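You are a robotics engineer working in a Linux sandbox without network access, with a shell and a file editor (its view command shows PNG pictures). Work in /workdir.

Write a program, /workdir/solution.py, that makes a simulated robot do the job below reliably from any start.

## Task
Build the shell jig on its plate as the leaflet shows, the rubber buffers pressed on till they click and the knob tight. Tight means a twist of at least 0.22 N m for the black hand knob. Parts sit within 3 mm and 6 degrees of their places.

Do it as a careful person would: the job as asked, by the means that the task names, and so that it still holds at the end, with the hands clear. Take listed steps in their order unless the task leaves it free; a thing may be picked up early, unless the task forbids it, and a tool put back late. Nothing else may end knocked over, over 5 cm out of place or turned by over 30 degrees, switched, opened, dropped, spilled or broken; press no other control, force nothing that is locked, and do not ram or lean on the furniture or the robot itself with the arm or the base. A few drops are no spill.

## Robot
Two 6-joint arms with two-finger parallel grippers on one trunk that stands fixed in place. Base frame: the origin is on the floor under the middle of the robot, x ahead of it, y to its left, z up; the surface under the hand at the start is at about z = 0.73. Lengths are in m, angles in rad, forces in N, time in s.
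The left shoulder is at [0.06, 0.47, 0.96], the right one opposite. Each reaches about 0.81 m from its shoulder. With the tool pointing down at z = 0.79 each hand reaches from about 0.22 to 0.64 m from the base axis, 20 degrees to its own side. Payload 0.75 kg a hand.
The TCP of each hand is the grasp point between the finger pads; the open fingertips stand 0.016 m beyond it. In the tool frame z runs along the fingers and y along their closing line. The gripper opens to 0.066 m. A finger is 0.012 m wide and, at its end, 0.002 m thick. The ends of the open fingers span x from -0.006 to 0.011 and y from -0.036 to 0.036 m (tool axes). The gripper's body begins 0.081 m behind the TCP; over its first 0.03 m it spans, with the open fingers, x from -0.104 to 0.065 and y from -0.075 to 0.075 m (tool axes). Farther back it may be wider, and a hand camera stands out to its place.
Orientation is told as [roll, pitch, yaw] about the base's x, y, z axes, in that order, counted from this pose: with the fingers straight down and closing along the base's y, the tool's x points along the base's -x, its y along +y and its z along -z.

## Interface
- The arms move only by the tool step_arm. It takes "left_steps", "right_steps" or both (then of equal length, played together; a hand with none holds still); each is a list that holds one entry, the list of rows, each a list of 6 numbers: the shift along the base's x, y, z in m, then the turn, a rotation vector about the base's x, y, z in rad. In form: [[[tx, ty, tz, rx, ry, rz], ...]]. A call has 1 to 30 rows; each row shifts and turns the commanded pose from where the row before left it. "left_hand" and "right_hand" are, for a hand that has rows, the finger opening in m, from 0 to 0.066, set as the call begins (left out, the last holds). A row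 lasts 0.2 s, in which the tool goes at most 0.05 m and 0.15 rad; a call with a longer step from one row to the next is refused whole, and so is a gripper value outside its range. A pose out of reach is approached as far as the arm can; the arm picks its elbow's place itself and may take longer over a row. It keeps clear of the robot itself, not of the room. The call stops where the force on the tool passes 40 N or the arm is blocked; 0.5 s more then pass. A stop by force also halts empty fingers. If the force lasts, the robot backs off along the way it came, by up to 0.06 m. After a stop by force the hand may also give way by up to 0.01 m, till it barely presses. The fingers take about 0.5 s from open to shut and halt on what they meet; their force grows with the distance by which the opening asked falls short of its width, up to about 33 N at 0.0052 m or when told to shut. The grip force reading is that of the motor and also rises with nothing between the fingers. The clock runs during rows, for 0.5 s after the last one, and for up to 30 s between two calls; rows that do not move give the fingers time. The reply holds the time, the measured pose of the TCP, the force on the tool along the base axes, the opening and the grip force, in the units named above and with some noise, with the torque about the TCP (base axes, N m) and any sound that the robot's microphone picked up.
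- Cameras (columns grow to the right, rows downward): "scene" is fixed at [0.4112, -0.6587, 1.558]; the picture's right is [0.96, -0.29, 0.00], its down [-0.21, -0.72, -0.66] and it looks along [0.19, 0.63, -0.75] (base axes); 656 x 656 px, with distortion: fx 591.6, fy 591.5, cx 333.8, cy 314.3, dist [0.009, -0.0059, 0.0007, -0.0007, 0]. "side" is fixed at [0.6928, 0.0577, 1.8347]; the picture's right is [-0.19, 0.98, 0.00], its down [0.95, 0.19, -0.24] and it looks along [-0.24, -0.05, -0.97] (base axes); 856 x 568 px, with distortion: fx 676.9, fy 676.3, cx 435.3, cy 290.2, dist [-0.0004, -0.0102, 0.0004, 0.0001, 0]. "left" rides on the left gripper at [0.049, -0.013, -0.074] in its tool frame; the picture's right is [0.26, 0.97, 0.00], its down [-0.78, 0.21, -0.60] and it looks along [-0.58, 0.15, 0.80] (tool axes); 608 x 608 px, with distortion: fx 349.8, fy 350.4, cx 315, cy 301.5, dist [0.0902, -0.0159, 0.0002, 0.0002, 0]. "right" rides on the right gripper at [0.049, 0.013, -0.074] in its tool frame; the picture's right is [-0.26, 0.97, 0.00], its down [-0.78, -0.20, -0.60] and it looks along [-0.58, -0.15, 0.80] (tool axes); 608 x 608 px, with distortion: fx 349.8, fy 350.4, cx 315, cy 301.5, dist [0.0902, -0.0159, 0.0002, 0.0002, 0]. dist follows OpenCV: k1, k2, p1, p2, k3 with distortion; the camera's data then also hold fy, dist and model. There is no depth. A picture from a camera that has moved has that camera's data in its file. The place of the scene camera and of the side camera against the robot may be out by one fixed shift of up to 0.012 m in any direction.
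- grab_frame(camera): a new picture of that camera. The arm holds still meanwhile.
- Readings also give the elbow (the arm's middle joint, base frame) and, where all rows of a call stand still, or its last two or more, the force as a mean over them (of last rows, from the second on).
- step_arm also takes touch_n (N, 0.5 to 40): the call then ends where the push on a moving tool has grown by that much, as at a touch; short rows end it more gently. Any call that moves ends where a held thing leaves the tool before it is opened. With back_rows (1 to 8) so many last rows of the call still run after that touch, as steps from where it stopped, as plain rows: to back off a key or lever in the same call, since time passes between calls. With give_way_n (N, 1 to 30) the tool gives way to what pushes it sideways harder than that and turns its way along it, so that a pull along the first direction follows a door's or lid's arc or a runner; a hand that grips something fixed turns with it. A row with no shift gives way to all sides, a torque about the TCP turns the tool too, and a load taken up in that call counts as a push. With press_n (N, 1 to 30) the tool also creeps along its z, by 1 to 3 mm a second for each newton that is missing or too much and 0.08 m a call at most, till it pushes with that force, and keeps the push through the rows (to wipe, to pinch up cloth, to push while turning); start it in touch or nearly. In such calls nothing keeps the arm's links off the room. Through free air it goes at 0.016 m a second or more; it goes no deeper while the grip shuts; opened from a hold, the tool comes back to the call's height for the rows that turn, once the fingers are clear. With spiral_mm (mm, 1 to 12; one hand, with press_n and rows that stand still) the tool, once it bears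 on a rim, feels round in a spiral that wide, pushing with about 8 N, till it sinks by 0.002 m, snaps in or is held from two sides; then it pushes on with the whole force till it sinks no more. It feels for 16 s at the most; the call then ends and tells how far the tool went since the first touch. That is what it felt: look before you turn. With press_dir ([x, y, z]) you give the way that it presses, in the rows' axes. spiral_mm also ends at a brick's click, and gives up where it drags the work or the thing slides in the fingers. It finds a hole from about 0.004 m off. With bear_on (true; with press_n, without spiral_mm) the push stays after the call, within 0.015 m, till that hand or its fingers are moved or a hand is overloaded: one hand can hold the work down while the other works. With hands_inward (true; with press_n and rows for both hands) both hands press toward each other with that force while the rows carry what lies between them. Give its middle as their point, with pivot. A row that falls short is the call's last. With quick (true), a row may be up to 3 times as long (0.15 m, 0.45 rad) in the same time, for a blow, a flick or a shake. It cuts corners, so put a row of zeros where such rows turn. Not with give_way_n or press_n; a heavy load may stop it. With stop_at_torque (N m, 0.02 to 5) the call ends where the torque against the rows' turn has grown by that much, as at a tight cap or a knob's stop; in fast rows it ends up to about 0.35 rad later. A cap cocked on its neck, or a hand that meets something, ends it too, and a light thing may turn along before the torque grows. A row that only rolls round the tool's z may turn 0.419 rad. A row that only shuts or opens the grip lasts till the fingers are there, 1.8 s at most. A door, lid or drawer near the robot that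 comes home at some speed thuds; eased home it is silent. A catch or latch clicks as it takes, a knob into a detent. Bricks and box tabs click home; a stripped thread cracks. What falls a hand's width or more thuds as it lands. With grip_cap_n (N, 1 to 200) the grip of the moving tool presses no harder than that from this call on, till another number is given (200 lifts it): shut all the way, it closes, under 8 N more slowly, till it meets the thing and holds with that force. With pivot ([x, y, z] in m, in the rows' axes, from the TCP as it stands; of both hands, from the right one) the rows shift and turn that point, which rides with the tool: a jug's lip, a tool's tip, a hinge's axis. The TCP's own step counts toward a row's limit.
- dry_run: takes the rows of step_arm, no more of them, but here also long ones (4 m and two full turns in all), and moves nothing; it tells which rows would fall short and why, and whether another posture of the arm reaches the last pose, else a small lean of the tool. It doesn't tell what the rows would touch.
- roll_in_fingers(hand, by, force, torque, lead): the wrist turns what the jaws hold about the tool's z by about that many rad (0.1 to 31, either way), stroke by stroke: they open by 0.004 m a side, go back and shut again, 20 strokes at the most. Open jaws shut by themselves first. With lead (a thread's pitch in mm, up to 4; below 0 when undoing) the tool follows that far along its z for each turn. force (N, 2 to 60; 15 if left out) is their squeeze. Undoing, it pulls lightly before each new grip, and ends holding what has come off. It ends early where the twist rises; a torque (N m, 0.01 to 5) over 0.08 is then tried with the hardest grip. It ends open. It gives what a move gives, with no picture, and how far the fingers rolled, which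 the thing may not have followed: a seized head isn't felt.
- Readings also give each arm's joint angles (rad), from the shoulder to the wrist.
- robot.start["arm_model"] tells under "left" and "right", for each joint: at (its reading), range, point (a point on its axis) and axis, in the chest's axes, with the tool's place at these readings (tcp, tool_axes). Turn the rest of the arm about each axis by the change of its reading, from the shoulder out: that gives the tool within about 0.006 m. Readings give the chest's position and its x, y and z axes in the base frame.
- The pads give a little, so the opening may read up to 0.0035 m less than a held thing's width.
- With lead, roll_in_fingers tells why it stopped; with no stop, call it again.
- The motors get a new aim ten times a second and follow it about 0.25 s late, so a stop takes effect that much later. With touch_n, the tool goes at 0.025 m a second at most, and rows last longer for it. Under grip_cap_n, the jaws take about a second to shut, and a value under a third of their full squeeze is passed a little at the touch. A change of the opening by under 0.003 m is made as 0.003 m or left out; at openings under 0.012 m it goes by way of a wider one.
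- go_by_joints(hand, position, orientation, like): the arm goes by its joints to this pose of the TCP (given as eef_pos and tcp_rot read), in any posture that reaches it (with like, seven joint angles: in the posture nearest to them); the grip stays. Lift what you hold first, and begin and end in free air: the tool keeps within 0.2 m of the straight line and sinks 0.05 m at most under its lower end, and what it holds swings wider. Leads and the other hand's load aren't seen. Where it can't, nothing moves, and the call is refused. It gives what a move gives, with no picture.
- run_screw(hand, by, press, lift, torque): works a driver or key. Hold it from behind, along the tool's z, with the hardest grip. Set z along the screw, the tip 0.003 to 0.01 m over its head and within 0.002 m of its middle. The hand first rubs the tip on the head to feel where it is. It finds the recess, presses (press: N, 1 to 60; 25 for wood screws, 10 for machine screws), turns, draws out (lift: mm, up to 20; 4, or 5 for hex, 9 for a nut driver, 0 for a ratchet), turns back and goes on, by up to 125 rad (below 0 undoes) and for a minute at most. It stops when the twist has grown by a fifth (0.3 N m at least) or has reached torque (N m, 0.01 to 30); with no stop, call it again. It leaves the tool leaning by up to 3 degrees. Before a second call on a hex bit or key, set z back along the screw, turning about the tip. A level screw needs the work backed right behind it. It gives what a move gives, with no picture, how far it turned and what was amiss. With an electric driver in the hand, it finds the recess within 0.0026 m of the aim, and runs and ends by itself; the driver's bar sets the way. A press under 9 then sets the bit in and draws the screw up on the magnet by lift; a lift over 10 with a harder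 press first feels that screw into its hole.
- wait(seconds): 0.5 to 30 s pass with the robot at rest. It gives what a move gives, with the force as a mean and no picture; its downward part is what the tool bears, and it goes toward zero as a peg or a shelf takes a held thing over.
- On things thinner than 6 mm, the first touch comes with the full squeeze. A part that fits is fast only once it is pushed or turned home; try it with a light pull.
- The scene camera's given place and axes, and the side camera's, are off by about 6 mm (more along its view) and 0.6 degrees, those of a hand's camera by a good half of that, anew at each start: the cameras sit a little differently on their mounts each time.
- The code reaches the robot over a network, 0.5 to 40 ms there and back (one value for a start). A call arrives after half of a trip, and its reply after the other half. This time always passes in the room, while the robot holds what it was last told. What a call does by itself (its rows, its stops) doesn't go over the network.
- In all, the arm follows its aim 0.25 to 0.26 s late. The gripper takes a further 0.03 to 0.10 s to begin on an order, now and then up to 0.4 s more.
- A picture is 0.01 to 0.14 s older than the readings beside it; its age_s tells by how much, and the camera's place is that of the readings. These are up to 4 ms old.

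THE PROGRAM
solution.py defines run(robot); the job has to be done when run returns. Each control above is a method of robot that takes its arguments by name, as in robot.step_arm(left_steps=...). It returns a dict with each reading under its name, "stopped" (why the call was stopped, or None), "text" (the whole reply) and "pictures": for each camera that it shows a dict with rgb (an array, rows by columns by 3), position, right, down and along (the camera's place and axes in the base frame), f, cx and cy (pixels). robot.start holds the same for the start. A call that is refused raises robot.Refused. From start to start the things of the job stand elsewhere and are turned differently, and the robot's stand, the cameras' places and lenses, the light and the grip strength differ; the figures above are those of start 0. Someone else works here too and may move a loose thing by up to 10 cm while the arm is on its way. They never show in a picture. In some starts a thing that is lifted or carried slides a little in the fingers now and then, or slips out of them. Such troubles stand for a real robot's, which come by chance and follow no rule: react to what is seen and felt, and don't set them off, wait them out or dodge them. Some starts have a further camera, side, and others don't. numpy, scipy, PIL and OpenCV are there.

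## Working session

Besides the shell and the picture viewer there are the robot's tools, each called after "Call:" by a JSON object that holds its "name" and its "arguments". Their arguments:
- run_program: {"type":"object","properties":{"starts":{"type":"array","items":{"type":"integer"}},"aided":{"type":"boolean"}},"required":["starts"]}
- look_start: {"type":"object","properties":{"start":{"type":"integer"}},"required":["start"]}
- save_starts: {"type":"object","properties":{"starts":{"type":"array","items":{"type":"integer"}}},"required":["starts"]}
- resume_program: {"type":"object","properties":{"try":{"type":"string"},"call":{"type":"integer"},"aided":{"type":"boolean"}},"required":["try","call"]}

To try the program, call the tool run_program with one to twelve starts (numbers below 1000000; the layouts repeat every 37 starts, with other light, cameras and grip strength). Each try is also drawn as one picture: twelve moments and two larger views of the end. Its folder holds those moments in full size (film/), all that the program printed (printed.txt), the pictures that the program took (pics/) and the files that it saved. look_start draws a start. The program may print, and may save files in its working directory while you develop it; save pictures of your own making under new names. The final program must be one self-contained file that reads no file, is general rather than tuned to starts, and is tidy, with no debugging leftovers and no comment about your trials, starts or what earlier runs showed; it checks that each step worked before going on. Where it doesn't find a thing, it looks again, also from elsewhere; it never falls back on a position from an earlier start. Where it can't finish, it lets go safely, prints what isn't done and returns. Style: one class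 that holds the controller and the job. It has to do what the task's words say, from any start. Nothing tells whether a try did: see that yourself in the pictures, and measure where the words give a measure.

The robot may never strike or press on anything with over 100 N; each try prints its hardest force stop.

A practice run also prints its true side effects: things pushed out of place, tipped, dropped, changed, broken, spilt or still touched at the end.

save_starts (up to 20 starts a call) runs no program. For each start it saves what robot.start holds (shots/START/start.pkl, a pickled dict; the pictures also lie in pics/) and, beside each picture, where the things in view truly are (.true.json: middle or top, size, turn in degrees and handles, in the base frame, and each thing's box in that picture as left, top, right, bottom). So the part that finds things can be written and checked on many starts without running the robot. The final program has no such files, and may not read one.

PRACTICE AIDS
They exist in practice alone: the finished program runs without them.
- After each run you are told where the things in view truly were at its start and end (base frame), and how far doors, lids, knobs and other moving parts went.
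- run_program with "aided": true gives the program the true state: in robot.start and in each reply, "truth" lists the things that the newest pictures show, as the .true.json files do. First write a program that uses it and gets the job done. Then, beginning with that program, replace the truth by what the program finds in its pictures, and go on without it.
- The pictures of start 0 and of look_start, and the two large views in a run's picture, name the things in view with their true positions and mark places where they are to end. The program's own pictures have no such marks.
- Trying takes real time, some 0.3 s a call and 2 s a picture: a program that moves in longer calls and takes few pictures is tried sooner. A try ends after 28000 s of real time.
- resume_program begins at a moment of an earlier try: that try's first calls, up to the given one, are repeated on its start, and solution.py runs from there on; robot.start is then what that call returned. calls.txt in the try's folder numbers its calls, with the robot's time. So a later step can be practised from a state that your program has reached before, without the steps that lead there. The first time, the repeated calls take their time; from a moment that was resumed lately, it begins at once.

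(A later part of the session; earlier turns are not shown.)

```bash
cd /workdir && cat src/c1*.py src/c2*.py src/c3*.py
```

```text
class JigBuilder:
    """Drives the two arms and builds the shell jig."""

    def __init__(self, robot):
        self.robot = robot
        self.reading = robot.start
        self.shapes = kit_shapes()
        self.grips = {kind: grips(kind, self.shapes[kind]) for kind in WIDTH}
        self.bodies = []
        self.board = None
        self.ground = None
        self.map = None
        self.clicked = False
        self.places = leaflet()
        self.lost = {}
        self.arms = [Record(side=side, error=np.zeros(len(ERROR_SPREAD)), spread=np.diag(ERROR_SPREAD ** 2 + 1e-14),
                            q=None, aim=None, way=None, trim=np.zeros((3, 6)), opening=OPEN, gap=OPEN, mount=None,
                            held=None, source=None, taken=None, grip=None, load=0.0,
                            mat_colour=np.array([115.0, 134, 123]))
                     for side in SHOULDER]
        self.left, self.right = self.arms
        self.read(robot.start)

    # ------------------------------------------------------------ moving
    def read(self, reply):
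        self.reading = reply
        for arm in self.arms:
            q = np.array(reply[arm.side + '_joint angles'])[[0, 1, 3, 4, 5, 6]] * MIRROR[arm.side]
            T, axes, places = chain(arm.side, q)
            q += np.linalg.pinv(np.cross(axes, T[:3, 3] - places).T) @ (reply[arm.side + '_eef_pos'] - T[:3, 3])
            if arm.q is not None:
                kept = np.exp(-np.sqrt(np.abs(q - arm.q).sum() / 0.1))
                arm.error[REST] *= kept
                arm.spread[REST] *= kept
                arm.spread[:, REST] *= kept
                arm.spread[REST, REST] += np.diag(ERROR_SPREAD[REST] ** 2) * (1 - kept ** 2)
            arm.q, arm.gap = q, reply[arm.side + '_finger_gap']
            if arm.held:
                arm.held.T = self.hand(arm) @ arm.grip

    def other(self, arm):
        return self.right if arm is self.left else self.left

    def hand(self, arm, q=None):
        return true_hand(arm.side, arm.q if q is None else q, arm.error, arm.load)

    def joints(self, arm, T):
        return joints_to_read(arm.side, T, arm.error, arm.load)

    def reaches(self, arm, T):
        q = self.joints(arm, T)
        return bool(((q > LOWEST) & (q < HIGHEST)).all())

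    def pose_read(self, arm):
        R = Rotation.from_euler('xyz', self.reading[arm.side + '_tcp_rot']).as_matrix()
        return pose(R @ tool_axes(0, 0), self.reading[arm.side + '_eef_pos'])

    def send(self, arm, aims, pause=1, opening=None, **options):
        """Command the poses `aims` one after the other."""
        rows = []
        for aim in aims:
            twist = twist_between(aim, arm.aim)
            count = int(max(np.linalg.norm(twist[:3]) / 0.145, np.linalg.norm(twist[3:]) / 0.048)) + 1
            for _ in range(count):
                rows.append(np.roll(twist / count, 3).round(4).tolist())
                arm.aim = nudged(arm.aim, np.roll(rows[-1], 3))
        rows += [[0.0] * 6] * pause
        if opening is not None:
            options[arm.side + '_hand'] = float(np.clip(opening, 0, OPEN))
        for k in range(0, len(rows), 30):
            self.read(self.robot.step_arm(**{arm.side + '_steps': [rows[k:k + 30]]}, **options))
            self.clicked |= any(line.startswith('heard') and ('snap' in line or 'click' in line)
                                for line in self.reading['text'].splitlines())
            if self.reading['stopped']:
                arm.aim = self.pose_read(arm)
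                if 'stop_at_torque' in options and 'torque' in self.reading['stopped']:
                    return
                raise RuntimeError('the %s arm was stopped: %s' % (arm.side, self.reading['stopped']))

    def drive(self, arm, path, **options):
        """Bring the joints through the readings `path`. Each is led by what it is going to trail;
        one that has nowhere to go is left slack."""
        q, way, aims = arm.q, np.zeros(6, int), []
        for goal in path:
            moves = np.abs(goal - q) > 0.001
            way, q = np.where(moves, np.sign(goal - q), way).astype(int), np.where(moves, goal, q)
            aims.append(chain(arm.side, q + usual_lag(arm.side, q, way, arm.load) + arm.trim[way, range(6)])[0])
        arm.way = way
        self.send(arm, aims, **options)

    def glide(self, arm, *stops, step=0.006, **options):
        """Move the hand on straight lines through the poses `stops`."""
        vias = [via for ends in zip((self.hand(arm),) + stops, stops) for via in between(*ends, step)]
        self.drive(arm, [self.joints(arm, via) for via in vias], **options)

    def shift(self, arm, by, **options):
        self.glide(arm, shifted(self.hand(arm), by), **options)

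    def come_in(self, arm, T, back, about):
        """Move to T from `back`. Shoulder, elbow and wrist only follow the aim's scatter together if each has
        some way to go, so the hand also turns a little about one of its points."""
        goal = self.joints(arm, T)
        normal = np.r_[turn(EZ * goal[0])[:, 1], 0, 0, 0]
        scatter = np.abs(self.joints(arm, nudged(T, 0.003 * normal)) - goal) + 0.001
        starts = [shifted(nudged(T, angle * normal, apply(T, about)), back)
                  for angle in sorted(np.arange(-0.024, 0.025, 0.004), key=abs)]
        start = max(starts, key=lambda start: self.reaches(arm, start) * min(
            2.5, *(np.abs(self.joints(arm, start) - goal) / scatter)[[1, 2, 4]]))
        self.glide(arm, start, start, T, step=0.005)

    def arrive(self, arm, T, back, points=(PAD,), within=0.0008):
        """Come in to T from `back` till the given points of the hand are in line. The sticky joints repeat
        themselves only on the same way in, so each miss is taken as a trim for the next."""
        along = unit(back)
        for attempt in range(12):
            self.come_in(arm, T, back, np.mean(points, axis=0))
            miss = (self.joints(arm, T) - arm.q).clip(-0.012, 0.012) * (arm.way != 0)
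            arm.trim[arm.way, range(6)] += max(0.7 - 0.15 * attempt, 0.35) * miss
            off = apply(T, points) - apply(self.hand(arm), points)
            if np.linalg.norm(off - 0.7 * np.outer(off @ along, along), axis=1).max() < within * (1 + 0.1 * attempt):
                return
        raise RuntimeError('the %s hand does not come to its place' % arm.side)

    def swing(self, arm, start, end):
        """Joint readings on the plain way between two postures."""
        count = int(np.ceil(np.abs((end - start) * (1.4, 1.4, 1, 0.8, 0.8, 0.6)).max() / 0.06 + 1e-9))
        return [start + (end - start) * k / count for k in range(1, count + 1)]

    def set_fingers(self, arm, opening, **options):
        if opening != arm.opening:
            arm.opening = opening
            self.send(arm, [], pause=4, opening=opening, **options)

    def park_pose(self, arm):
        return pose(tool_axes(0, 0), SHOULDER[arm.side] * (1, 0.95, 1) + (0.25, 0, 0.08))

    def start_arms(self):
        """Take both arms aside, to poses that are then known to be the commanded ones."""
        for arm in self.arms:
            arm.aim = self.park_pose(arm)
            like = np.insert(joints_for(arm.side, arm.aim) * MIRROR[arm.side], 2, 0)
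            self.read(self.robot.go_by_joints(hand=arm.side, position=arm.aim[:3, 3].tolist(),
                                              orientation=[0, 0, 0], like=like.tolist()))

    # ------------------------------------------------------------ keeping clear
    def cells(self, points):
        """Cells of the height map under the points, and the points' heights over the mat (mm)."""
        local = apply(inverse(self.board.T), points) * 1000
        i, j = np.clip(local[:, :2] - MAP_CORNER + 0.5, 0, np.array(MAP_SIZE) - 1).astype(int).T
        return i, j, local[:, 2]

    def chart_ground(self):
        """The height map of what never moves: table, board, the robot's trunk and the bounds of the work place."""
        x, y = np.indices(MAP_SIZE) + np.reshape(MAP_CORNER, (2, 1, 1))
        ahead, aside, _ = apply(self.board.T, np.stack([x, y, 0 * x], -1) / 1000).transpose(2, 0, 1)
        self.ground = np.full(MAP_SIZE, -MAT_THICK, np.float32)
        self.ground[(x > MAT[0]) & (x < MAT[1]) & (y > MAT[2]) & (y < MAT[3])] = 0
        self.ground[ahead < TRUNK_FRONT] = (TRUNK_TOP - self.board.T[2, 3]) * 1000
        arm_bases = np.hypot(ahead - SHOULDER['left'][0], np.abs(aside) - SHOULDER['left'][1]) < 0.09
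        self.ground[arm_bases | (x > BOUNDS[0]) | (y > BOUNDS[1])] = 260
        self.mark(self.ground, self.board)

    def mark(self, height, body):
        i, j, z = self.cells(apply(body.T, body.shape.skin))
        np.maximum.at(height, (i, j), z.astype(np.float32))

    def chart(self, without=None):
        """Make the height maps of all that stands on the table, widened by each of the margins."""
        height = self.ground.copy()
        for body in self.bodies:
            if not any(body is other for other in (without, self.board, self.left.held, self.right.held)):
                self.mark(height, body)
        layers = []
        for r in range(MARGINS[-1] + 1):
            if r in MARGINS:
                layers.append(height + np.float32(0.6 * r))
            height = cv2.dilate(height, cv2.getStructuringElement(cv2.MORPH_RECT if r % 2 else cv2.MORPH_CROSS, (3, 3)))
        self.map = cv2.merge(layers)

    def room(self, points):
        """The widest margin (mm) that all of the points keep; -1 if one is inside something."""
        i, j, z = self.cells(points)
        return ((-1,) + MARGINS)[int((z[:, None] > self.map[i, j]).all(0).sum())]

    def free(self, hands, points):
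        """For many poses of a hand at once, whether these points of it are outside of everything."""
        i, j, z = self.cells((points @ hands[:, :3, :3].transpose(0, 2, 1) + hands[:, None, :3, 3]).reshape(-1, 3))
        return (z > self.map[i, j, 0]).reshape(len(hands), len(points)).all(1)

    def apart(self, arm, points, margin=0.02):
        """Whether the points keep clear of the other arm's hand and of what it holds."""
        other = self.other(arm)
        tree = cKDTree(apply(self.hand(other), self.moving_skin(other)))
        return np.isinf(tree.query(points, distance_upper_bound=margin)[0]).all()

    def moving_skin(self, arm, gap=None):
        skin = hand_skin(arm.gap if gap is None else gap)
        return np.vstack([skin, apply(arm.grip, arm.held.shape.outline)]) if arm.held else skin

    def raised(self, arm, T, height):
        """T lifted to a height, drawn toward the shoulder and tipped as far as the joints' ranges ask."""
        T = shifted(T, EZ * max(height - T[2, 3], 0))
        outward = unit((T[:3, 3] - WRIST_TO_TCP * T[:3, 2] - SHOULDER[arm.side]) * (1, 1, 0))
        for _ in range(20):
            if self.joints(arm, T)[2] > LOWEST[2] + 0.1:
                break
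            T = shifted(T, -0.01 * outward)
        q = self.joints(arm, T)
        q[4] = min(q[4], HIGHEST[4] - 0.05)
        return self.hand(arm, q)

    def route(self, arm, here, T):
        """Joint readings along a clear way between two poses: the plain one, or one that goes over the top."""
        skin, start = self.moving_skin(arm), self.joints(arm, here)
        ends = [(end, self.room(apply(end, skin))) for end in (here, T)]
        for height in (None, 0.06, 0.1, 0.14, 0.18, 0.22, 0.26, 0.3, 0.34):
            stops = [] if height is None else [self.raised(arm, end, self.board.T[2, 3] + height) for end in (here, T)]
            if not all(self.reaches(arm, stop) for stop in stops):
                continue
            if stops:
                path = [self.joints(arm, via) for via in between(here, stops[0], 0.02)]
                path += path[-1:] + self.swing(arm, path[-1], self.joints(arm, stops[1]))
                path += path[-1:] + [self.joints(arm, via) for via in between(stops[1], T, 0.02)]
            else:
                path = self.swing(arm, start, self.joints(arm, T))
            checks = np.array([start] + path)
            hands = [self.hand(arm, q) for q in np.vstack([checks[1:], (checks[1:] + checks[:-1]) / 2])]
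            if all(self.room(apply(hand, skin)) >= min([MARGINS[-2]] + [
                    kept - 2 + 100 * np.linalg.norm(twist_between(hand, end) * (0.2, 0.2, 0.2, 1, 1, 1))
                    for end, kept in ends]) for hand in hands) and self.apart(
                    arm, np.vstack([apply(hand, skin[::3]) for hand in hands])):
                return path
        return None

    def travel(self, arm, T, beside=False):
        """Take the hand to T through free air. The other arm makes way, unless this one is to work beside it."""
        if not beside and np.linalg.norm(self.hand(self.other(arm))[:3, 3] - T[:3, 3]) < 0.45:
            self.park(self.other(arm))
        self.chart()
        here, heading = self.hand(arm), heading_to(arm.side, T[:3, 3])
        detour = pose(tool_axes(heading, 0.4), SHOULDER[arm.side] + turn(EZ * heading) @ (0.42, 0, 0.1))
        for stops in ((here, T), (here, detour, T)):
            legs = [self.route(arm, *ends) for ends in zip(stops, stops[1:])]
            if None not in legs:
                arm.trim[:] = 0
                return self.drive(arm, sum(legs, []), pause=2)
        raise RuntimeError('no clear way for the %s arm' % arm.side)

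    def park(self, arm):
        if np.linalg.norm(self.hand(arm)[:3, 3] - self.park_pose(arm)[:3, 3]) > 0.05:
            self.travel(arm, self.park_pose(arm), beside=True)

    # ------------------------------------------------------------ looking
    def picture(self, camera):
        return make_view(self.robot.grab_frame(camera=camera)['pictures'][camera])

    def body(self, kind, T, fixed=False, rests=True):
        return Record(kind=kind, shape=self.shapes[kind], T=T, fixed=fixed, rests=rests, placed=False, troubles=0, shunned={})

    def landmarks(self):
        return [body for body in self.bodies if body.fixed]

    def find_mount(self, arm):
        """Find how a hand's camera sits, from the outline of the open fingers in its picture."""
        view = make_view(self.robot.start['pictures'][arm.side])
        view.T, view.maps = inverse(self.pose_read(arm)) @ view.T, edge_maps(view)
        tips = [Record(shape=fingertips_shape(arm.gap), T=STILL)]
        fit = search(view, tips, [], view.T[:3, 3], np.diag([0.005] * 3 + [0.003] * 3) ** 2, 2000)
        arm.mount = inverse(fit.motion) @ view.T
        return fit.score

    def lay_out(self, T):
        """Put the board, with the ribs in their rack, at T."""
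        self.board = self.body('board', T, fixed=True)
        self.bodies = [self.board]
        for k, kind in enumerate(RACK):
            place = np.array([RACK_X, RACK_Y + RACK_PITCH * k, 10 * (kind == 'long rib')]) / 1000
            self.bodies.append(self.body(kind, T @ pose(p=place), fixed=True))

    def find_board(self, view):
        """Seek the board all over the table in front of the robot."""
        self.lay_out(pose(p=(0.48, 0.05, TABLE_TOP + MAT_THICK / 1000)))
        centre, view.maps = self.board.T[:3, 3], edge_maps(view)
        fit = search(view, self.bodies, self.bodies, centre, np.diag([0.008, 0.008, 0.04, 0.07, 0.07, 0.008]) ** 2, 30000)
        T = fit.motion @ self.board.T
        self.lay_out(pose(turn(EZ * np.arctan2(T[1, 0], T[0, 0])), (*T[:2, 3], centre[2])))
        self.chart_ground()
        return fit.score

    def look(self, arm):
        """A picture from a hand's camera. The jig's edges in it tell where the hand truly is, which is
        put down to the arm's errors."""
        view, other = self.picture(arm.side), self.other(arm)
        view.T = self.hand(arm) @ arm.mount
        view.hidden = hand_mask(view, self.hand(arm), arm.gap) | hand_mask(view, self.hand(other), other.gap, True)
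        eye, view.maps = view.T[:3, 3], edge_maps(view)
        slopes = error_slopes(arm.side, arm.q, arm.error, arm.load, eye)
        spread = slopes @ arm.spread @ slopes.T
        reach = view.f[0] * np.sqrt(np.trace(spread[:3, :3]) + np.trace(spread[3:, 3:]) / 0.15 ** 2)
        if reach > 10:
            fit = search(view, self.landmarks(), self.bodies, eye, spread, 6000)
        else:
            fit = align(view, self.landmarks(), self.bodies, eye, spread, max(reach, 3))
        view.score = fit.score * (fit.score > 0.35 and fit.count > 40)
        if view.score:
            gain = arm.spread @ slopes.T @ np.linalg.inv(spread)
            arm.spread -= gain @ (spread - fit.spread) @ gain.T
            view.T = inverse(fit.motion) @ view.T
            for _ in range(4):
                arm.error += gain @ twist_between(view.T, self.hand(arm) @ arm.mount)
        return view

    def see_held(self, arm, view):
        """Find in a hand's own view how a part sits between its pads: about as it was taken, or else
        as it has slid. Tells how well its edges agree."""
        hand, kind = self.hand(arm), arm.held.kind
        model = Record(shape=self.shapes.get('squeezed ' + kind, arm.held.shape), T=hand @ arm.taken)
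        bodies = [model if body is arm.held else body for body in self.bodies]
        axes, about = np.kron(np.eye(2), hand[:3, :3]), apply(hand, PAD)
        down = unit(np.cross(np.cross(hand[:3, 1], -EZ), hand[:3, 1]))
        drops = [pose(p=down * deep) for deep in ((0, 0.005) if kind in LOOKS else (0, 0.009, 0.018, 0.027))]
        wedged = np.diag([0.4 * arm.source.H[2, 1], 0, 0, 0, 0, 0]) ** 2
        spreads = (axes @ (spread + wedged) @ axes.T for spread in (GRIP_SPREAD, SLID_SPREAD))
        fit, slid = find_again(view, model, bodies, about, *spreads, drops)
        if fit.score > 0.35:
            arm.grip = inverse(hand) @ fit.motion @ model.T
        if slid:
            arm.taken = arm.grip
        arm.held.T = hand @ arm.grip
        return fit.score

    def viewpoint(self, arm, target, distance, swivel=0.0, lean=0.0, screens=()):
        """A reachable, clear pose in which the hand's camera sees the target, past the fingertips and the screens."""
        self.chart()
        spot = arm.mount[:3, 3] + distance * unit(np.array([0.008, 0, 0.017]) - arm.mount[:3, 3])
        for more, aside in sorted(product(np.arange(-0.5, 1, 0.05), np.arange(-0.9, 1, 0.3)),
                                  key=lambda change: np.hypot(change[0], 0.7 * change[1])):
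            R = tool_axes(heading_to(arm.side, target) + swivel + aside, lean + more)
            T = pose(R, target - R @ spot)
            if (self.reaches(arm, T) and self.room(apply(T, self.moving_skin(arm, OPEN))) >= MARGINS[-2]
                    and not covered(apply(T, arm.mount[:3, 3]), target + ring(circle(0.008, n=6), 0), screens).any()):
                return T
        return None

    def calibrate(self, arm):
        """Show the plate to a hand's camera from several sides, to learn the arm's errors."""
        inward = -np.sign(SHOULDER[arm.side][1])
        good = 0
        for distance, swivel, lean in ((0.36, 0, 0), (0.3, -0.6, 0.15), (0.28, 0.5, -0.15), (0.26, -0.2, 0.4),
                                       (0.34, -0.3, 0.2), (0.32, 0.3, 0.1)):
            T = self.viewpoint(arm, apply(self.board.T, (-0.02, -0.03 - 0.04 * inward, 0)), distance, swivel * inward, lean)
            if T is not None and good < 3:
                self.travel(arm, T)
                good += self.look(arm).score > 0.45
        if good < 3:
            raise RuntimeError("the %s hand's camera does not make out the plate" % arm.side)
```

```bash
cd /workdir && cat src/c4*.py src/c5*.py
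```

```text
    # ------------------------------------------------------------ finding the small parts
    def colours(self, arm, view):
        """Give a view its colour masks. The mat's colour is taken from it if it shows enough of the mat."""
        spots = np.stack(np.meshgrid(np.arange(MAT[0] + 8, MAT[1], 8), np.arange(MAT[2] + 8, 200, 8), 0), -1)
        spots = apply(self.board.T, spots.reshape(-1, 3) / 1000)
        pixels = project(view, spots[unit(spots - view.T[:3, 3]) @ view.T[:3, 2] > 0.6])
        u, v = pixels[in_sight(view, pixels)].astype(int).T
        seen = np.log(view.image[v, u] + 1)
        seen = seen[(np.abs(seen @ (-0.5, 1, -0.5) - 0.14) < 0.07) & (np.abs(seen @ (1, 0, -1)) < 0.25)]
        if len(seen) > 40:
            arm.mat_colour = np.exp(np.median(seen, axis=0))
        view.masks = colour_masks(view, arm.mat_colour)

    def refit(self, view, part, spread, reach):
        """Lay a part's edges on those of a view, and judge how well its edges and its colour agree with it."""
        others = [body for body in self.bodies if body is not part]
        fit = align(view, [part], others + [part], middle(part), spread, reach)
        part.T = fit.motion @ part.T
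        points = apply(part.T, part.shape.outline)
        part.shown = (in_sight(view, project(view, points)) & ~covered(view.T[:3, 3], points, others)).mean()
        inside = outline_mask(view, part)
        around = cv2.dilate(inside.view(np.uint8), np.ones((9, 9), np.uint8)) > inside
        colour = view.masks[LOOKS[part.kind][0]]
        part.fill, spill = ((colour & area & ~view.hidden).sum() / ((area & ~view.hidden).sum() + 1)
                            for area in (inside, around))
        part.score, part.contrast = fit.score, part.fill - spill
        part.merit = fit.score + 0.2 * np.log(fit.count + 1) + 0.1 * part.contrast + 0.08 * part.rests
        return fit

    def identify(self, view, kind, way, tries=4):
        """The part of a kind that best explains what a view shows around the ray `way`."""
        eye = view.T[:3, 3]

        def laid(R, level, ray, rests=True):
            part = self.body(kind, pose(R), rests=rests)
            high = self.board.T[2, 3] + level + middle(part)[2] - apply(part.T, part.shape.outline)[:, 2].min()
            part.T = pose(R, eye + ray * (high - eye[2]) / ray[2] - middle(part))
            return part

        spot = middle(laid(np.eye(3), 0, way))
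        i, j, _ = self.cells(spot + np.c_[circle(0.025), np.zeros(32)])
        levels = LEVELS[np.unique(np.abs(self.ground[i, j, None] / 1000 - LEVELS).argmin(1))]
        scale = view.f[0] / ((spot - eye) @ view.T[:3, 2])
        most = 8 if kind == 'strap' else 4
        steps = np.argwhere(np.ones((2 * most + 1,) * 2)) - most
        shifts = steps[:, None] * 0.0025 * scale
        colour = np.pad(view.masks[LOOKS[kind][0]], 1)[None]
        guesses = []
        for R, rests in ways_to_lie(kind):
            part = laid(R, levels[0], way)
            points, tangents = edge_points(view, [part], [part], 0.002 * scale)
            if len(points) > 8:
                pixels, direction = edge_directions(view, points, tangents)
                centre = project(view, middle(part)[None])
                scores = (nearness(view.maps, pixels + shifts, direction).mean(1) + 0.1 * np.log(len(points))
                          + 0.3 * nearness(colour, 0.8 * pixels + 0.2 * centre + shifts, 0).mean(1)
                          - 0.03 * (steps ** 2).sum(1) / most ** 2)
                guesses.append((scores.max(), rests, R, rays(view, centre + shifts[scores.argmax()])[0]))
        guesses.sort(key=lambda guess: -guess[0] - 0.2 * (abs(guess[2][2, 2]) > 0.99))
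        found = []
        for rests, count in ((True, 1 + min(tries, 10)), (False, tries)):
            for _, _, R, ray in [guess for guess in guesses if guess[1] == rests][:count]:
                for level in levels if rests else levels[:1]:
                    found.append(laid(R, level, ray, rests))
                    self.refit(view, found[-1], GUESS_SPREAD[rests], 0.002 * scale)
        for part in sorted(found, key=lambda part: -part.merit)[:2]:
            found.append(Record(**{**vars(part), 'rests': False}))
            self.refit(view, found[-1], GUESS_SPREAD[False], 0.0015 * scale)
        return max(found, key=lambda part: part.merit, default=None)

    def candidates(self, view):
        """Kinds and rays of the coloured patches that nothing known explains."""
        x, y = np.meshgrid(np.arange(*SEEK_AREA[:2], 2), np.arange(*SEEK_AREA[2:], 2), indexing='ij')
        spots = np.stack([x, y, 0 * x], -1) / 1000
        eye = apply(inverse(self.board.T), view.T[:3, 3])
        raised = spots + (eye - spots) * PLATE_TOP / 1000 / eye[2]
        sight = unit(spots - eye) @ self.board.T[:3, :3].T
        pixels = project(view, apply(self.board.T, spots.reshape(-1, 3)))
        seen = in_sight(view, pixels).reshape(x.shape) & (sight @ view.T[:3, 2] > 0.6) & (sight[..., 2] < -0.55)
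        u, v = (pixels.reshape(*x.shape, 2) * seen[..., None] + 0.5).astype(int).transpose(2, 0, 1)
        printed = within(PLATE_LABEL, raised, 2) | within(MAT_LABEL, spots, 2) | within((-32, 32, -62, 62), raised)
        plate = within(PLATE, raised, 2)
        for kind, (colour, radius, _) in LOOKS.items():
            mask = view.masks[colour][v, u]
            if kind == 'pin':
                mask = np.where(plate, view.masks['uneven'][v, u] & within(PLATE, raised, -9), mask)
            for cell in patches(mask & ~printed if kind in ('pin', 'sleeve') else mask, seen, radius / 2):
                foot = apply(self.board.T, raised[cell] if plate[cell] else spots[cell]) + 0.001 * EZ
                if not covered(view.T[:3, 3], foot[None], self.bodies)[0]:
                    yield kind, sight[cell]

    def loose(self, kind=None):
        return [body for body in self.bodies if body.kind in LOOKS and kind in (None, body.kind)
                and not body.placed and all(body is not arm.held for arm in self.arms)]

    def forget(self, part):
        self.bodies = [body for body in self.bodies if body is not part]

    def survey(self, arm, view):
        """Bring the loose parts up to date with a view: follow them, forget those that are gone, add new ones."""
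        self.colours(arm, view)
        for part in self.loose():
            sight = middle(part) - view.T[:3, 3]
            far = np.linalg.norm(sight)
            if far < 0.33 and sight[2] < -0.55 * far and sight @ view.T[:3, 2] > 0.6 * far:
                self.forget(part)
                again = Record(**vars(part))
                self.refit(view, again, FOLLOWING_SPREAD[part.rests], 0.0015 * view.f[0] / far)
                if again.shown > 0.8 and is_plain(again) and far < max(0.2, part.far):
                    part.T, part.far = again.T, far
                if again.shown < 0.8 or again.fill > (0.1 if part.kind == 'pin' else 0.55):
                    self.bodies.append(part)
        for kind, way in self.candidates(view):
            part = self.identify(view, kind, way)
            if part and part.shown > 0.65 and is_plain(part) and all(
                    np.linalg.norm(middle(part) - middle(other)) > 0.013 for other in self.loose()):
                part.far = np.linalg.norm(middle(part) - view.T[:3, 3])
                self.bodies.append(part)

    def look_at(self, spot, distance, slant=0):
        """Survey a spot with the hand that has the nearer view of it. `slant` picks another side to look from."""
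        arms = sorted(self.arms, key=lambda arm: np.linalg.norm(spot - SHOULDER[arm.side]))
        ribs = [body for body in self.landmarks() if body is not self.board]
        for screens, farther, arm in product((ribs, ()), (0, 0.05, 0.1), arms):
            T = None if arm.held else self.viewpoint(arm, spot, distance + farther, *SLANTS[slant % len(SLANTS)], screens)
            if T is not None:
                self.travel(arm, T)
                self.set_fingers(arm, OPEN)
                view = self.look(arm)
                self.survey(arm, view)
                return view
        return None

    def missing(self):
        return [kind for kind in LOOKS
                if sum(body.kind == kind for body in self.bodies) < (6 if kind == 'buffer' else 1)]

    def seek(self, kinds, near=None, rounds=3):
        """Look over the table, round after round from other sides, till all parts of these kinds are known."""
        spots = [apply(self.board.T, (x / 1000, y / 1000, 0)) for x, y in SEEK_SPOTS]
        if near is not None:
            spots = [np.r_[near[:2], spots[0][2]]] + sorted(spots, key=lambda spot: np.linalg.norm(spot - near))
        for slant in range(rounds):
            for spot in spots:
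                if not set(kinds) & set(self.missing()):
                    return
                self.look_at(spot, 0.26 - 0.03 * slant, slant)

    def examine(self, part):
        """Look closely at a loose part and settle how it lies. False if it is not there."""
        doubts = 0
        for slant in range(3):
            view = self.look_at(middle(part), 0.16, slant)
            if not any(part is body for body in self.bodies):
                return False
            if view is not None:
                self.forget(part)
                found = self.identify(view, part.kind, unit(middle(part) - view.T[:3, 3]), 60)
                self.bodies.append(part)
                if found and found.shown > 0.65 and is_plain(found):
                    part.T, part.rests = found.T, found.rests
                    if found.score > (0.5 if part.kind == 'pin' else 0.58):
                        return True
                elif not found or found.shown > 0.65:
                    doubts += 1
        if doubts == 3:
            self.forget(part)
        return doubts < 3

    # ------------------------------------------------------------ choosing grips
    def holds(self, part, T, rise, up=EZ, perch=None):
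        """For each arm and grip, the easiest way to hold a part that stands at T, and on its way `up` from
        there by `rise`. To perch a buffer on a peg, part and hand may be tipped sideways."""
        kind, found = part.kind, {}
        self.chart(without=part)
        skins = {spare: hand_skin((WIDTH[kind] + spare) / 1000) for spare in SPARES}
        sparse = thinned(skins[min(SPARES)], 0.012)
        skews = np.radians(np.arange(-18, 19, 2)) if perch else [0]
        upright = [T @ like for like in likenesses(kind)]
        ways = np.array([nudged(way, np.r_[unit(np.cross(way[:3, 1], EZ)) * skew, 0, 0, 0], T[:3, 3] - 0.002 * EZ)
                         for way in upright for skew in skews])
        tipped = np.tile(np.square(skews), len(upright))
        for arm, (k, grip) in product(self.arms, enumerate(self.grips[kind])):
            if perch not in (None, grip.perch):
                continue
            hands = ways @ grip.H
            usable = np.nonzero((hands[:, 2, 2] < -0.55) & (np.abs(hands[:, 2, 1]) < 0.5))[0]
            if not len(usable):
                continue
            costs = grip.cost + 2 * (1 + hands[:, 2, 2]) + 4 * np.abs(hands[:, 2, 1]) + 40 * tipped
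            costs[usable] += np.maximum(*(strain(arm, hands[usable], high * up) for high in (0, rise)))
            usable = usable[costs[usable] < np.inf]
            best = Record(cost=np.inf)
            for n in sorted(usable[self.free(hands[usable], sparse)], key=lambda n: costs[n]):
                for spare, narrow in SPARES.items():
                    if costs[n] + narrow < best.cost:
                        total = costs[n] + narrow + CRAMPED.get(self.room(apply(hands[n], skins[spare])), 0)
                        if total < best.cost and self.room(apply(hands[n], skins[spare] - BACK_OFF * EZ)) > 0:
                            best = Record(cost=total, arm=arm, H=grip.H, force=grip.force, T=ways[n], up=up, perch=perch,
                                          upright=upright[n // len(skews)], opening=(WIDTH[kind] + spare) / 1000)
            if best.cost < np.inf:
                found[arm.side, k] = best
        return found

    def target(self, place):
        return (place.host.part if place.host else self.board).T @ place.T

    def holds_at(self, part, place):
        """The ways to bring a part to a place. A buffer comes in aslant, clear of its rib's crown;
        on a peg that the arms hardly reach it is only perched."""
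        T = self.target(place)
        if not len(place.entries):
            return self.holds(part, T, HOVER)
        if place.kind == 'knob':
            return self.strokes(part, T)
        up = EZ + 0.2 * unit((T - place.host.part.T)[:3, 3] * (1, 1, 0)) if place.host else EZ
        found = self.holds(part, T, place.entries[0] + 0.01, up, perch=False)
        if place.host and min((hold.cost for hold in found.values()), default=np.inf) > 5:
            found.update(self.holds(part, shifted(T, (PERCH + 0.001) * EZ), 0.015, up, perch=True))
        return found

    def strokes(self, knob, T):
        """For each arm and grip, the easiest stroke with the knob at T, of one to three fifths of a turn."""
        self.chart(without=knob)
        skin, found = hand_skin(KNOB_OPENING), {}
        ways = [T @ pose(turn(-EZ * k * KNOB_STEP)) for k in range(30)]
        for arm, (k, grip) in product(self.arms, enumerate(self.grips['knob'])):
            if -grip.H[2, 2] > 0.85:
                costs = strain(arm, ways @ grip.H, 0.012 * EZ)
                for n in np.nonzero(costs < np.inf)[0]:
                    costs[n] += CRAMPED.get(self.room(apply(ways[n] @ grip.H, skin)), 0)
                cost, n, steps = min((np.roll(costs, -n)[:steps + 1].max() + 24 / steps, n, steps)
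                                     for n in range(30) for steps in (6, 12, 18))
                if cost < np.inf:
                    found[arm.side, k] = Record(cost=cost + grip.cost + 30 * (1 + grip.H[2, 2]), arm=arm, H=grip.H, T=ways[n],
                                                force=FULL_GRIP, up=EZ, perch=False, opening=KNOB_OPENING, steps=steps)
        return found

    def free_spots(self, part):
        """Two free spots on the mat (mm): one that both arms reach, and one where an arm can turn the part over."""
        spots = np.array([(x, y, 0) for x in range(-140, 61, 20) for y in range(-380, 181, 10) if x < -130 or y < -235])
        at = apply(self.board.T, spots / 1000)
        others = [apply(body.T, body.shape.outline) for body in self.loose() if body is not part] + [at[:1] + EZ]
        crowded = 8 * np.maximum(0.06 + 0.025 * (part.kind == 'strap') - cKDTree(np.vstack(others)).query(at)[0], 0)
        far = np.array([np.linalg.norm((at - shoulder)[:, :2], axis=1) for shoulder in SHOULDER.values()])
        return spots[np.argmin(far.max(0) + crowded)], spots[np.argmin(np.abs(far.min(0) - 0.38) + 2 * crowded)]

    def stops(self, part, lying):
        """Places on the mat where a part can be put down, to be taken anew."""
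        shared, roomy = self.free_spots(part)
        if not lying:
            return [place(part.kind, spot, heading=heading) for spot in (shared, roomy)
                    for heading in (np.arange(6) * np.pi / 3 if part.kind == 'strap' else [0])]
        stops = [place(part.kind, roomy) for _ in range(8 * (part.kind != 'strap'))]
        for k, stop in enumerate(stops):
            R = turn(EZ * k * np.pi / 4) @ turn(EY * np.pi / 2)
            stop.T = pose(R, roomy / 1000 + (WIDTH[part.kind] / 2 * EZ - LOOKS[part.kind][2] * R[:, 2]) / 1000)
            stop.points = np.array([LOOKS[part.kind][2] * EZ]) / 1000
        return stops

    def next_move(self, part, goals):
        """The first move on the easiest way to one of the places `goals`: the hold to take the part by,
        the place to put it, and the hold there."""
        def easiest(holds, nodes):
            return min(((node.rest + holds[key].cost + node.holds[key].cost + part.shunned.get(key, 0), key, node)
                        for node in nodes for key in holds.keys() & node.holds.keys()),
                       key=lambda link: link[0], default=(np.inf, None, None))

        here = self.holds(part, part.T, 0.04)
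        nodes = [Record(place=goal, holds=holds, rest=0.0) for goal, holds in goals]
        least = min((hold.cost for node in nodes for hold in node.holds.values()), default=np.inf)
        for lying in (False, True) if here and least < np.inf and part.kind in LOOKS else ():
            if easiest(here, nodes)[0] < least + (4 if lying else 2) * STOP_COST + 2:
                break
            more = [Record(place=stop, holds=self.holds_at(part, stop), rest=np.inf) for stop in self.stops(part, lying)]
            nodes += more
            for node in more + more:
                node.rest = easiest(node.holds, nodes)[0] + STOP_COST
        cost, key, node = easiest(here, nodes)
        if cost == np.inf:
            raise RuntimeError('there is no way to get at the %s' % part.kind)
        part.shunned[key] = part.shunned.get(key, 0) + 1
        return here[key], node.place, node.holds[key]

    def fingertip_pose(self, part, spot):
        """The easiest way for an arm to set its shut fingertips on a spot of a part: arm, hand pose, point of touch."""
        self.chart(without=part)
        skin, best = hand_skin(0), Record(cost=np.inf)
        for arm, aside, lean, roll in product(self.arms, np.radians(range(-60, 61, 10)), np.radians(range(0, 46, 5)),
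                                              np.radians((0, -45, 45, -90, 90))):
            R = tool_axes(heading_to(arm.side, spot) + aside, lean, roll)
            tip = TIP + TIP_SIZE * np.clip(-4 * R[2], -1, 1)
            T = pose(R, spot - R @ tip)
            cost = 4 * lean ** 2 + abs(aside) + strain(arm, [T], HOVER * EZ)[0]
            if cost < best.cost:
                cost += 2 * CRAMPED.get(self.room(apply(T, skin) - 0.003 * EZ), 0)
            if cost < best.cost:
                best = Record(cost=cost, arm=arm, T=T, tip=tip)
        if best.cost == np.inf:
            raise RuntimeError('no finger gets onto the %s' % part.kind)
        return best.arm, best.T, best.tip
```

```bash
cd /workdir && cat src/c6*.py src/c7*.py src/c8*.py src/tail.py
```

```text
    # ------------------------------------------------------------ taking and setting
    def follow(self, view, part, usual, unusual):
        """Lay a part that is not held on its edges in a view. False if they are not there."""
        fit, _ = find_again(view, part, self.bodies, middle(part), usual, unusual)
        if fit.score > 0.38:
            part.T = fit.motion @ part.T
        return fit.score > 0.38

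    def pick(self, part, hold):
        arm = hold.arm
        part.T = hold.upright
        ahead = inverse(part.T) @ hold.T @ hold.H
        back = -(part.T @ ahead)[:3, 2] * BACK_OFF
        self.travel(arm, shifted(part.T @ ahead, back))
        self.set_fingers(arm, hold.opening)
        if not self.follow(self.look(arm), part, FOLLOWING_SPREAD[part.rests], GUESS_SPREAD[part.rests]):
            raise RuntimeError('the %s is no longer where it was' % part.kind)
        self.arrive(arm, shifted(part.T @ ahead, 0.55 * back), 0.35 * back, within=0.0015)
        self.arrive(arm, part.T @ ahead, 0.4 * back, within=0.0013)
        self.set_fingers(arm, 0, grip_cap_n=hold.force)
        if not -0.0055 < arm.gap - WIDTH[part.kind] / 1000 < 0.0035:
            raise RuntimeError('the fingers did not close on the %s' % part.kind)
        pad = pose(p=apply(hold.H, PAD))
        off = twist_between(inverse(self.hand(arm)) @ part.T @ pad, inverse(hold.H) @ pad)
        arm.held, arm.grip = part, nudged(inverse(hold.H), off * (0, 1, 0, 1, 0, 1), PAD)
        arm.taken, arm.load, part.fixed = arm.grip, MASS.get(part.kind, 0.01), False
        arm.source = Record(**{**vars(hold), 'T': part.T @ ahead @ inverse(hold.H)})
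        self.shift(arm, 0.03 * EZ)

    def observe(self, arm):
        """Find where the hand truly is and how the part sits in it, also if that has slid."""
        if self.see_held(arm, self.look(arm)) < 0.35:
            raise RuntimeError('the %s is not to be seen in the hand' % arm.held.kind)

    def push(self, arm, point, force, steps=3):
        """Bear down at a point with a force, little by little."""
        lead = torques(arm.side, arm.q, point, -force * EZ) / STIFFNESS
        slack = arm.q + usual_lag(arm.side, arm.q, np.sign(lead) * (np.abs(lead) > 0.002), arm.load)
        self.send(arm, [chain(arm.side, slack + lead * k / steps)[0] for k in range(1, steps + 1)], pause=2)

    def press(self, arm, point, forces):
        """Bear down at a point of the hand, harder and harder, till there is a click."""
        for force in forces:
            if not self.clicked and np.linalg.norm(self.reading[arm.side + '_contact_force']) < 32:
                self.push(arm, apply(self.hand(arm), point), force, 4)
        self.ease(arm)

    def ease(self, arm):
        """Take a push off."""
        slack = chain(arm.side, arm.q + usual_lag(arm.side, arm.q, 0, arm.load))[0]
        self.send(arm, between(arm.aim, slack, 0.02))

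    def height(self, arm, target, points):
        return (apply(arm.held.T, points) - apply(target, points))[:, 2].mean()

    def lower(self, arm, target, height, points, force, short):
        """Let a held part down to a height over its target, if need be with a push. False if it stays `short` of that."""
        left = self.height(arm, target, points) - height
        if left > short:
            self.shift(arm, -left * EZ, step=0.003 + 0.03 * left)
        for share in (0.5, 1):
            if self.height(arm, target, points) - height > short:
                self.push(arm, apply(arm.held.T, points).mean(0), share * force)
        return self.height(arm, target, points) - height <= short

    def hand_for(self, hold):
        """The hand's pose that has the held part at its place. To perch a part, the hand keeps the turn that was planned."""
        T = pose((hold.T @ hold.H @ hold.arm.grip)[:3, :3], hold.T[:3, 3]) if hold.perch else hold.T
        return T @ inverse(hold.arm.grip)

    def hover(self, hold, height):
        self.travel(hold.arm, shifted(self.hand_for(hold), height * EZ + HOVER * hold.up))
        self.observe(hold.arm)

    def enter(self, hold, entry, depth, points):
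        """Lead a held part some depth into a mouth that it meets at the height `entry`. The way in is first
        rehearsed in the air. After a miss the part is looked at anew."""
        arm, back = hold.arm, (0.01 + depth) * hold.up
        for attempt in range(8):
            aside = 0.0007 * (attempt > 1) * (EX * np.cos(2.4 * attempt) + EY * np.sin(2.4 * attempt))
            mouth = shifted(self.hand_for(hold), aside + entry * EZ)
            self.arrive(arm, shifted(mouth, 0.005 * hold.up), back, apply(arm.grip, points))
            self.come_in(arm, shifted(mouth, -depth * hold.up), back, apply(arm.grip, points).mean(0))
            if self.lower(arm, hold.T, entry - depth, points, 2.5, depth / 2):
                return
            self.shift(arm, HOVER * hold.up)
            self.observe(arm)
        raise RuntimeError('the %s does not go in' % arm.held.kind)

    def put(self, hold, entries, points):
        """Bring a held part over its place, lead it through the mouths on its way and let it down."""
        arm, target = hold.arm, hold.T
        self.hover(hold, max(entries, default=0))
        if not len(entries):
            self.arrive(arm, shifted(self.hand_for(hold), 0.004 * EZ), 0.012 * EZ, apply(arm.grip, points), 0.0015)
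        for entry in entries:
            if entry < entries[0] - 2 * HOVER:
                self.lower(arm, target, entry + HOVER, points, 3, 0.004)
                self.observe(arm)
            self.enter(hold, entry, min(entry, 0.005), points)
        return self.lower(arm, target, -0.001, points, 5 if len(entries) else 2, 0.001)

    def release(self, arm, opening):
        """Open the fingers and draw them back."""
        self.ease(arm)
        self.set_fingers(arm, opening)
        arm.held, arm.load = None, 0.0
        self.shift(arm, -BACK_OFF * self.hand(arm)[:3, 2])

    def perch(self, hold, points):
        """Set a buffer on a peg's tip and let it go. The finger that it then leans on stands it up, and it slides down."""
        arm, hold.T = hold.arm, shifted(hold.T, -0.001 * EZ)
        self.hover(hold, 0)
        self.enter(hold, 0.01 - PERCH, 0.01 - PERCH, points)
        self.ease(arm)
        self.set_fingers(arm, 0.025)
        arm.held, arm.load, hand = None, 0.0, self.hand(arm)
        lower = -np.sign(hand[2, 1]) * hand[:3, 1]
        beside = (apply(hand, TIP) + lower * arm.opening / 2 - hold.upright[:3, 3]) @ unit(lower * (1, 1, 0))
        inward = unit(lower * (1, 1, 0)) * (0.011 - beside) * (abs(hand[2, 1]) > 0.1)
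        self.glide(arm, shifted(hand, inward + 0.006 * EZ), shifted(hand, inward + 0.016 * EZ), step=0.003)
        self.shift(arm, -HOVER * hand[:3, 2])

    def press_home(self, part):
        """Press on a part's top with the shut fingertips of the arm that does so best, and tell which that was."""
        def top():
            return apply(part.T, part.shape.outline[:, 2].max() * EZ)

        arm, T, tip = self.fingertip_pose(part, top())
        self.travel(arm, shifted(T, HOVER * EZ))
        self.follow(self.look(arm), part, SEATED_SPREAD, SEATED_SPREAD)
        self.set_fingers(arm, 0, grip_cap_n=FULL_GRIP)
        T = shifted(T, top() - apply(T, tip))
        self.arrive(arm, shifted(T, 0.005 * EZ), 0.015 * EZ, [tip], 0.001)
        self.come_in(arm, shifted(T, -0.003 * EZ), 0.015 * EZ, tip)
        self.press(arm, tip, (3, 7, 10, 13, 16) if part.kind == 'buffer' else (3, 7))
        self.glide(arm, shifted(T, HOVER * EZ))
        self.set_fingers(arm, 0.035)
        return arm


    # ------------------------------------------------------------ the knob
    def stroke(self, hold, height, start, end, step=0.14, **options):
        """Lead the hand clockwise round the stud from one angle to another, as it holds the knob when that
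        starts at a height over its seat. True if the knob resists with the torque to stop at."""
        hands = (shifted(hold.T, max(height - PITCH * angle / (2 * np.pi), -0.0005) * EZ) @ pose(turn(-EZ * angle)) @ hold.H
                 for angle in np.linspace(start, end, 2 + int(abs(end - start) / step))[1:])
        self.drive(hold.arm, [self.joints(hold.arm, hand) for hand in hands], **options)
        twist = -np.dot(self.reading[hold.arm.side + '_moment'], self.pose_read(hold.arm)[:3, 2])
        return bool(self.reading['stopped']) or twist > options.get('stop_at_torque', np.inf) + 0.06

    def regrip(self, hold, height, force):
        """Let go of the knob, go back to where the strokes begin, and take it again."""
        arm, half = hold.arm, hold.steps * KNOB_STEP / 2
        angle = half - wrap(half + turn_between(self.hand(arm)[:3, :3], (hold.T @ hold.H)[:3, :3])[2])
        if arm.opening == 0:
            self.ease(arm)
            self.set_fingers(arm, KNOB_OPENING)
            self.stroke(hold, height, angle, 0)
        self.set_fingers(arm, 0, grip_cap_n=force)
        if abs(arm.gap - WIDTH['knob'] / 1000) > 0.005:
            raise RuntimeError('the fingers did not close on the knob')

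    def start_thread(self, hold, place):
        """Set the held knob on the stud, and turn it under a light push till a light pull no longer lifts it."""
        arm = hold.arm
        self.hover(hold, place.entries[0])
        self.enter(hold, place.entries[0], 0.0035, place.points)
        hold.H = inverse(arm.grip)
        for _ in range(6):
            self.push(arm, arm.held.T[:3, 3], 3)
            self.stroke(hold, self.height(arm, hold.T, place.points) - 0.003, 0, hold.steps * KNOB_STEP, 0.1)
            height = self.height(arm, hold.T, place.points)
            self.push(arm, arm.held.T[:3, 3], -3)
            if self.height(arm, hold.T, place.points) < height + 0.002:
                return self.release(arm, KNOB_OPENING)
            self.lower(arm, hold.T, height, place.points, 3, 0.001)
            self.regrip(hold, height, FULL_GRIP)
        raise RuntimeError("the knob's thread does not take")

    def tighten(self, place):
        """Run the knob down in a grip that slips before the thread is strained, then draw it tight slowly.
        Tells which arm has done so."""
        hold = min(self.strokes(place.part, self.target(place)).values(), key=lambda hold: hold.cost, default=None)
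        if hold is None:
            raise RuntimeError('no hand can turn the knob')
        arm, height, angle = hold.arm, self.misfit(place.part, place)[1], hold.steps * KNOB_STEP
        hand = shifted(hold.T @ hold.H, height * EZ)
        self.travel(arm, shifted(hand, -BACK_OFF * hand[:3, 2]))
        self.set_fingers(arm, KNOB_OPENING)
        self.look(arm)
        self.arrive(arm, hand, -0.015 * hand[:3, 2], within=0.0013)
        for _ in range(60):
            self.regrip(hold, height, SLIPPING_GRIP)
            if self.stroke(hold, height, 0, angle, stop_at_torque=0.12):
                for _ in range(2):
                    self.regrip(hold, height, FULL_GRIP)
                    if self.stroke(hold, height, 0, 0.29, 0.01, stop_at_torque=KNOB_TORQUE):
                        self.release(arm, KNOB_OPENING)
                        place.part.T = shifted(place.part.T, -self.misfit(place.part, place)[1] * EZ)
                        return arm
            height -= PITCH * angle / (2 * np.pi)
        raise RuntimeError('the knob does not get tight')
    # ------------------------------------------------------------ the job
    def prepare(self):
        """Find how the cameras sit, where the board is, how the arms err and where the small parts lie."""
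        for arm in self.arms:
            self.find_mount(arm)
        self.start_arms()
        if self.find_board(self.picture('scene')) < 0.3:
            raise RuntimeError('the plate is not to be seen')
        for arm in self.arms:
            self.calibrate(arm)

    def set_down(self, hold, points):
        """Put the held part on the mat, and see how it has come to lie."""
        part = hold.arm.held
        self.put(hold, (), points)
        self.release(hold.arm, hold.opening)
        part.T, part.rests = shifted(hold.T, (part.T - hold.T)[:3, 3] * (1, 1, 0)), True
        if not self.follow(self.look(hold.arm), part, FOLLOWING_SPREAD[True], GUESS_SPREAD[True]):
            raise RuntimeError('the %s did not stay where it was put' % part.kind)

    def carry(self, part, goals):
        """Take a part, by way of as many stops on the mat as it needs, till it is held as one of the goals asks."""
        goals = [(goal, self.holds_at(part, goal)) for goal in goals]
        for _ in range(5):
            take, place, hold = self.next_move(part, goals)
            self.pick(part, take)
            if any(place is goal for goal, _ in goals):
                return hold
            self.set_down(hold, place.points)
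        raise RuntimeError('the %s does not come to lie as it should' % part.kind)

    def clear_site(self):
        """Move aside the loose parts that the jig would bury or hide from the hands."""
        for part in self.loose():
            if within(BUILDING_SITE, apply(inverse(self.board.T), middle(part))) and self.examine(part):
                stops = self.stops(part, False)
                self.set_down(self.carry(part, stops), stops[0].points)

    def choose(self, kind):
        """The part of a kind that is next: the nearest rib in the rack, or the loose part with the most room."""
        if kind not in LOOKS:
            return next(body for body in self.bodies if body.kind == kind and not body.placed)
        for _ in range(4):
            if kind in self.lost or not self.loose(kind):
                self.seek([kind], self.lost.pop(kind, None), 1 if self.loose(kind) else 3)
            for part in sorted(self.loose(kind), key=lambda part: (part.troubles, -self.elbow_room(part)))[:1]:
                if self.examine(part):
                    return part
                self.lost[kind] = middle(part)
        raise RuntimeError('no %s is to be found' % kind)

    def elbow_room(self, part):
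        return min((np.linalg.norm(middle(part) - middle(other)) for other in self.loose() if other is not part), default=1)

    def likest(self, T, kind, other):
        """Of the poses that make no difference from T for a kind of part, the one turned most like another."""
        return min((T @ like for like in likenesses(kind)), key=lambda T: np.abs(T - other)[:3, :3].sum())

    def misfit(self, part, place):
        """How far a part is beside its place and above it, and how much it leans."""
        target = self.target(place)
        T = self.likest(part.T, part.kind, target)
        off = apply(T, place.points) - apply(target, place.points)
        return np.linalg.norm(off[:, :2], axis=1).max(), off[:, 2].max(), np.arccos(min(T[2, 2], 1))

    def insert(self, hold, place):
        """Put the held part in its place and let go of it."""
        if place.kind == 'knob':
            return self.start_thread(hold, place)
        if hold.perch:
            return self.perch(hold, place.points)
        self.put(hold, place.entries, place.points)
        if place.kind == 'buffer':
            self.press(hold.arm, PAD, (8, 11))
        self.release(hold.arm, hold.opening)

    def bring(self, place):
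        """Fetch a part and put it in its place, and tell which arm did. After a trouble on the way in, the part
        is drawn out again, unless it is caught there or has left the hand right over its place."""
        part = self.choose(place.kind)
        part.troubles += 1
        hold = self.carry(part, [place])
        arm, self.clicked = hold.arm, False
        try:
            self.insert(hold, place)
        except RuntimeError:
            beside, above, _ = self.misfit(part, place)
            caught = self.clicked or place.kind == 'knob' and above < place.entries[0] - 0.002
            if arm.held and arm.gap > SHUT and not caught:
                self.shift(arm, max(place.entries[0] + 0.01 - above, 0) * hold.up * (beside < 0.01))
                raise
            if beside > 0.004:
                raise
            self.release(arm, hold.opening)
        if place.kind != 'knob':
            part.T = shifted(self.likest(self.target(place), part.kind, part.T), 0.002 * EZ * (place.kind == 'buffer' and not self.clicked))
        place.part, part.placed = part, True
        return arm

    def sits(self, arm, place):
        """Look, if need be from more sides, whether the part that was put in a place is all the way down."""
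        part = place.part
        views = (self.look_at(middle(part), 0.16, k - 1) if k or not arm else self.look(arm) for k in range(3))
        found = any(view and self.follow(view, part, SEATED_SPREAD, GUESS_SPREAD[False]) for view in views)
        beside, above, lean = self.misfit(part, place)
        if not found or beside > 0.003 or lean > 0.6 or above > place.entries[0]:
            place.part, part.placed = None, False
            self.lose(part)
            raise RuntimeError('the %s is not in its place' % part.kind)
        return above < 0.002 and lean < 0.07

    def fill(self, place):
        """Bring a part to its place and see that it is home: a buffer once it has clicked, the knob once it is tight."""
        arm = None if place.part else self.bring(place)
        for pushes in range(4):
            if pushes:
                arm = self.tighten(place) if place.kind == 'knob' else self.press_home(place.part)
            fast = {'buffer': self.clicked, 'knob': pushes > 0}.get(place.kind, True)
            place.done = place.kind == 'buffer' and fast or self.sits(arm, place) and fast
            if place.done:
                place.part.fixed = place.kind not in LOOKS
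                return
        raise RuntimeError('the %s does not go home' % place.kind)

    # ------------------------------------------------------------ troubles
    def lose(self, part):
        """Note that a part has to be looked for."""
        if part.kind in LOOKS:
            self.forget(part)
            self.lost[part.kind] = middle(part)

    def put_back(self, arm):
        """Put a held part back where it was taken."""
        part, hold = arm.held, arm.source
        if part.kind in LOOKS:
            return self.set_down(hold, np.array([LOOKS[part.kind][2] * EZ]) / 1000)
        foot = part.shape.outline[:, 2].min()
        self.put(hold, [RACK_HIGH / 1000], np.array([(-0.045, 0, foot), (0.045, 0, foot)]))
        self.release(arm, hold.opening)
        part.T = hold.T

    def recover(self):
        """Put back what is still held, by feel if it can't be made out, note what is lost, and get the hands clear."""
        for arm in self.arms:
            with suppress(RuntimeError):
                if arm.held and arm.gap > SHUT:
                    self.put_back(arm)
            with suppress(RuntimeError):
                if arm.held and arm.gap > SHUT:
                    self.travel(arm, shifted(arm.source.T @ arm.source.H, 2 * HOVER * EZ))
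                    self.glide(arm, arm.source.T @ arm.source.H, step=0.003)
            part, arm.held = arm.held, None
            if part:
                self.lose(part)
                part.T = arm.source.T
            if arm.opening == 0:
                self.release(arm, min(arm.gap + 0.012, OPEN))

    def persist(self, step, *arguments, tries=5):
        """Do a step, and do it anew after a trouble."""
        for left in reversed(range(tries)):
            try:
                return step(*arguments)
            except RuntimeError as trouble:
                print('Trouble:', trouble)
                self.recover()
                if not left:
                    raise

    def build(self):
        try:
            self.prepare()
            self.persist(self.seek, list(LOOKS), None, 2)
            with suppress(RuntimeError):
                self.persist(self.clear_site)
            for place in self.places:
                self.persist(self.fill, place)
        except (RuntimeError, self.robot.Refused) as trouble:
            print('Gave up:', trouble)
        for arm in self.arms:
            with suppress(RuntimeError, self.robot.Refused):
                self.park(arm)
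        left = [place.kind for place in self.places if not place.done]
        print('Not done: ' + ', '.join(left) if left else 'The jig is built and its knob is tight.')


def run(robot):
    JigBuilder(robot).build()
```

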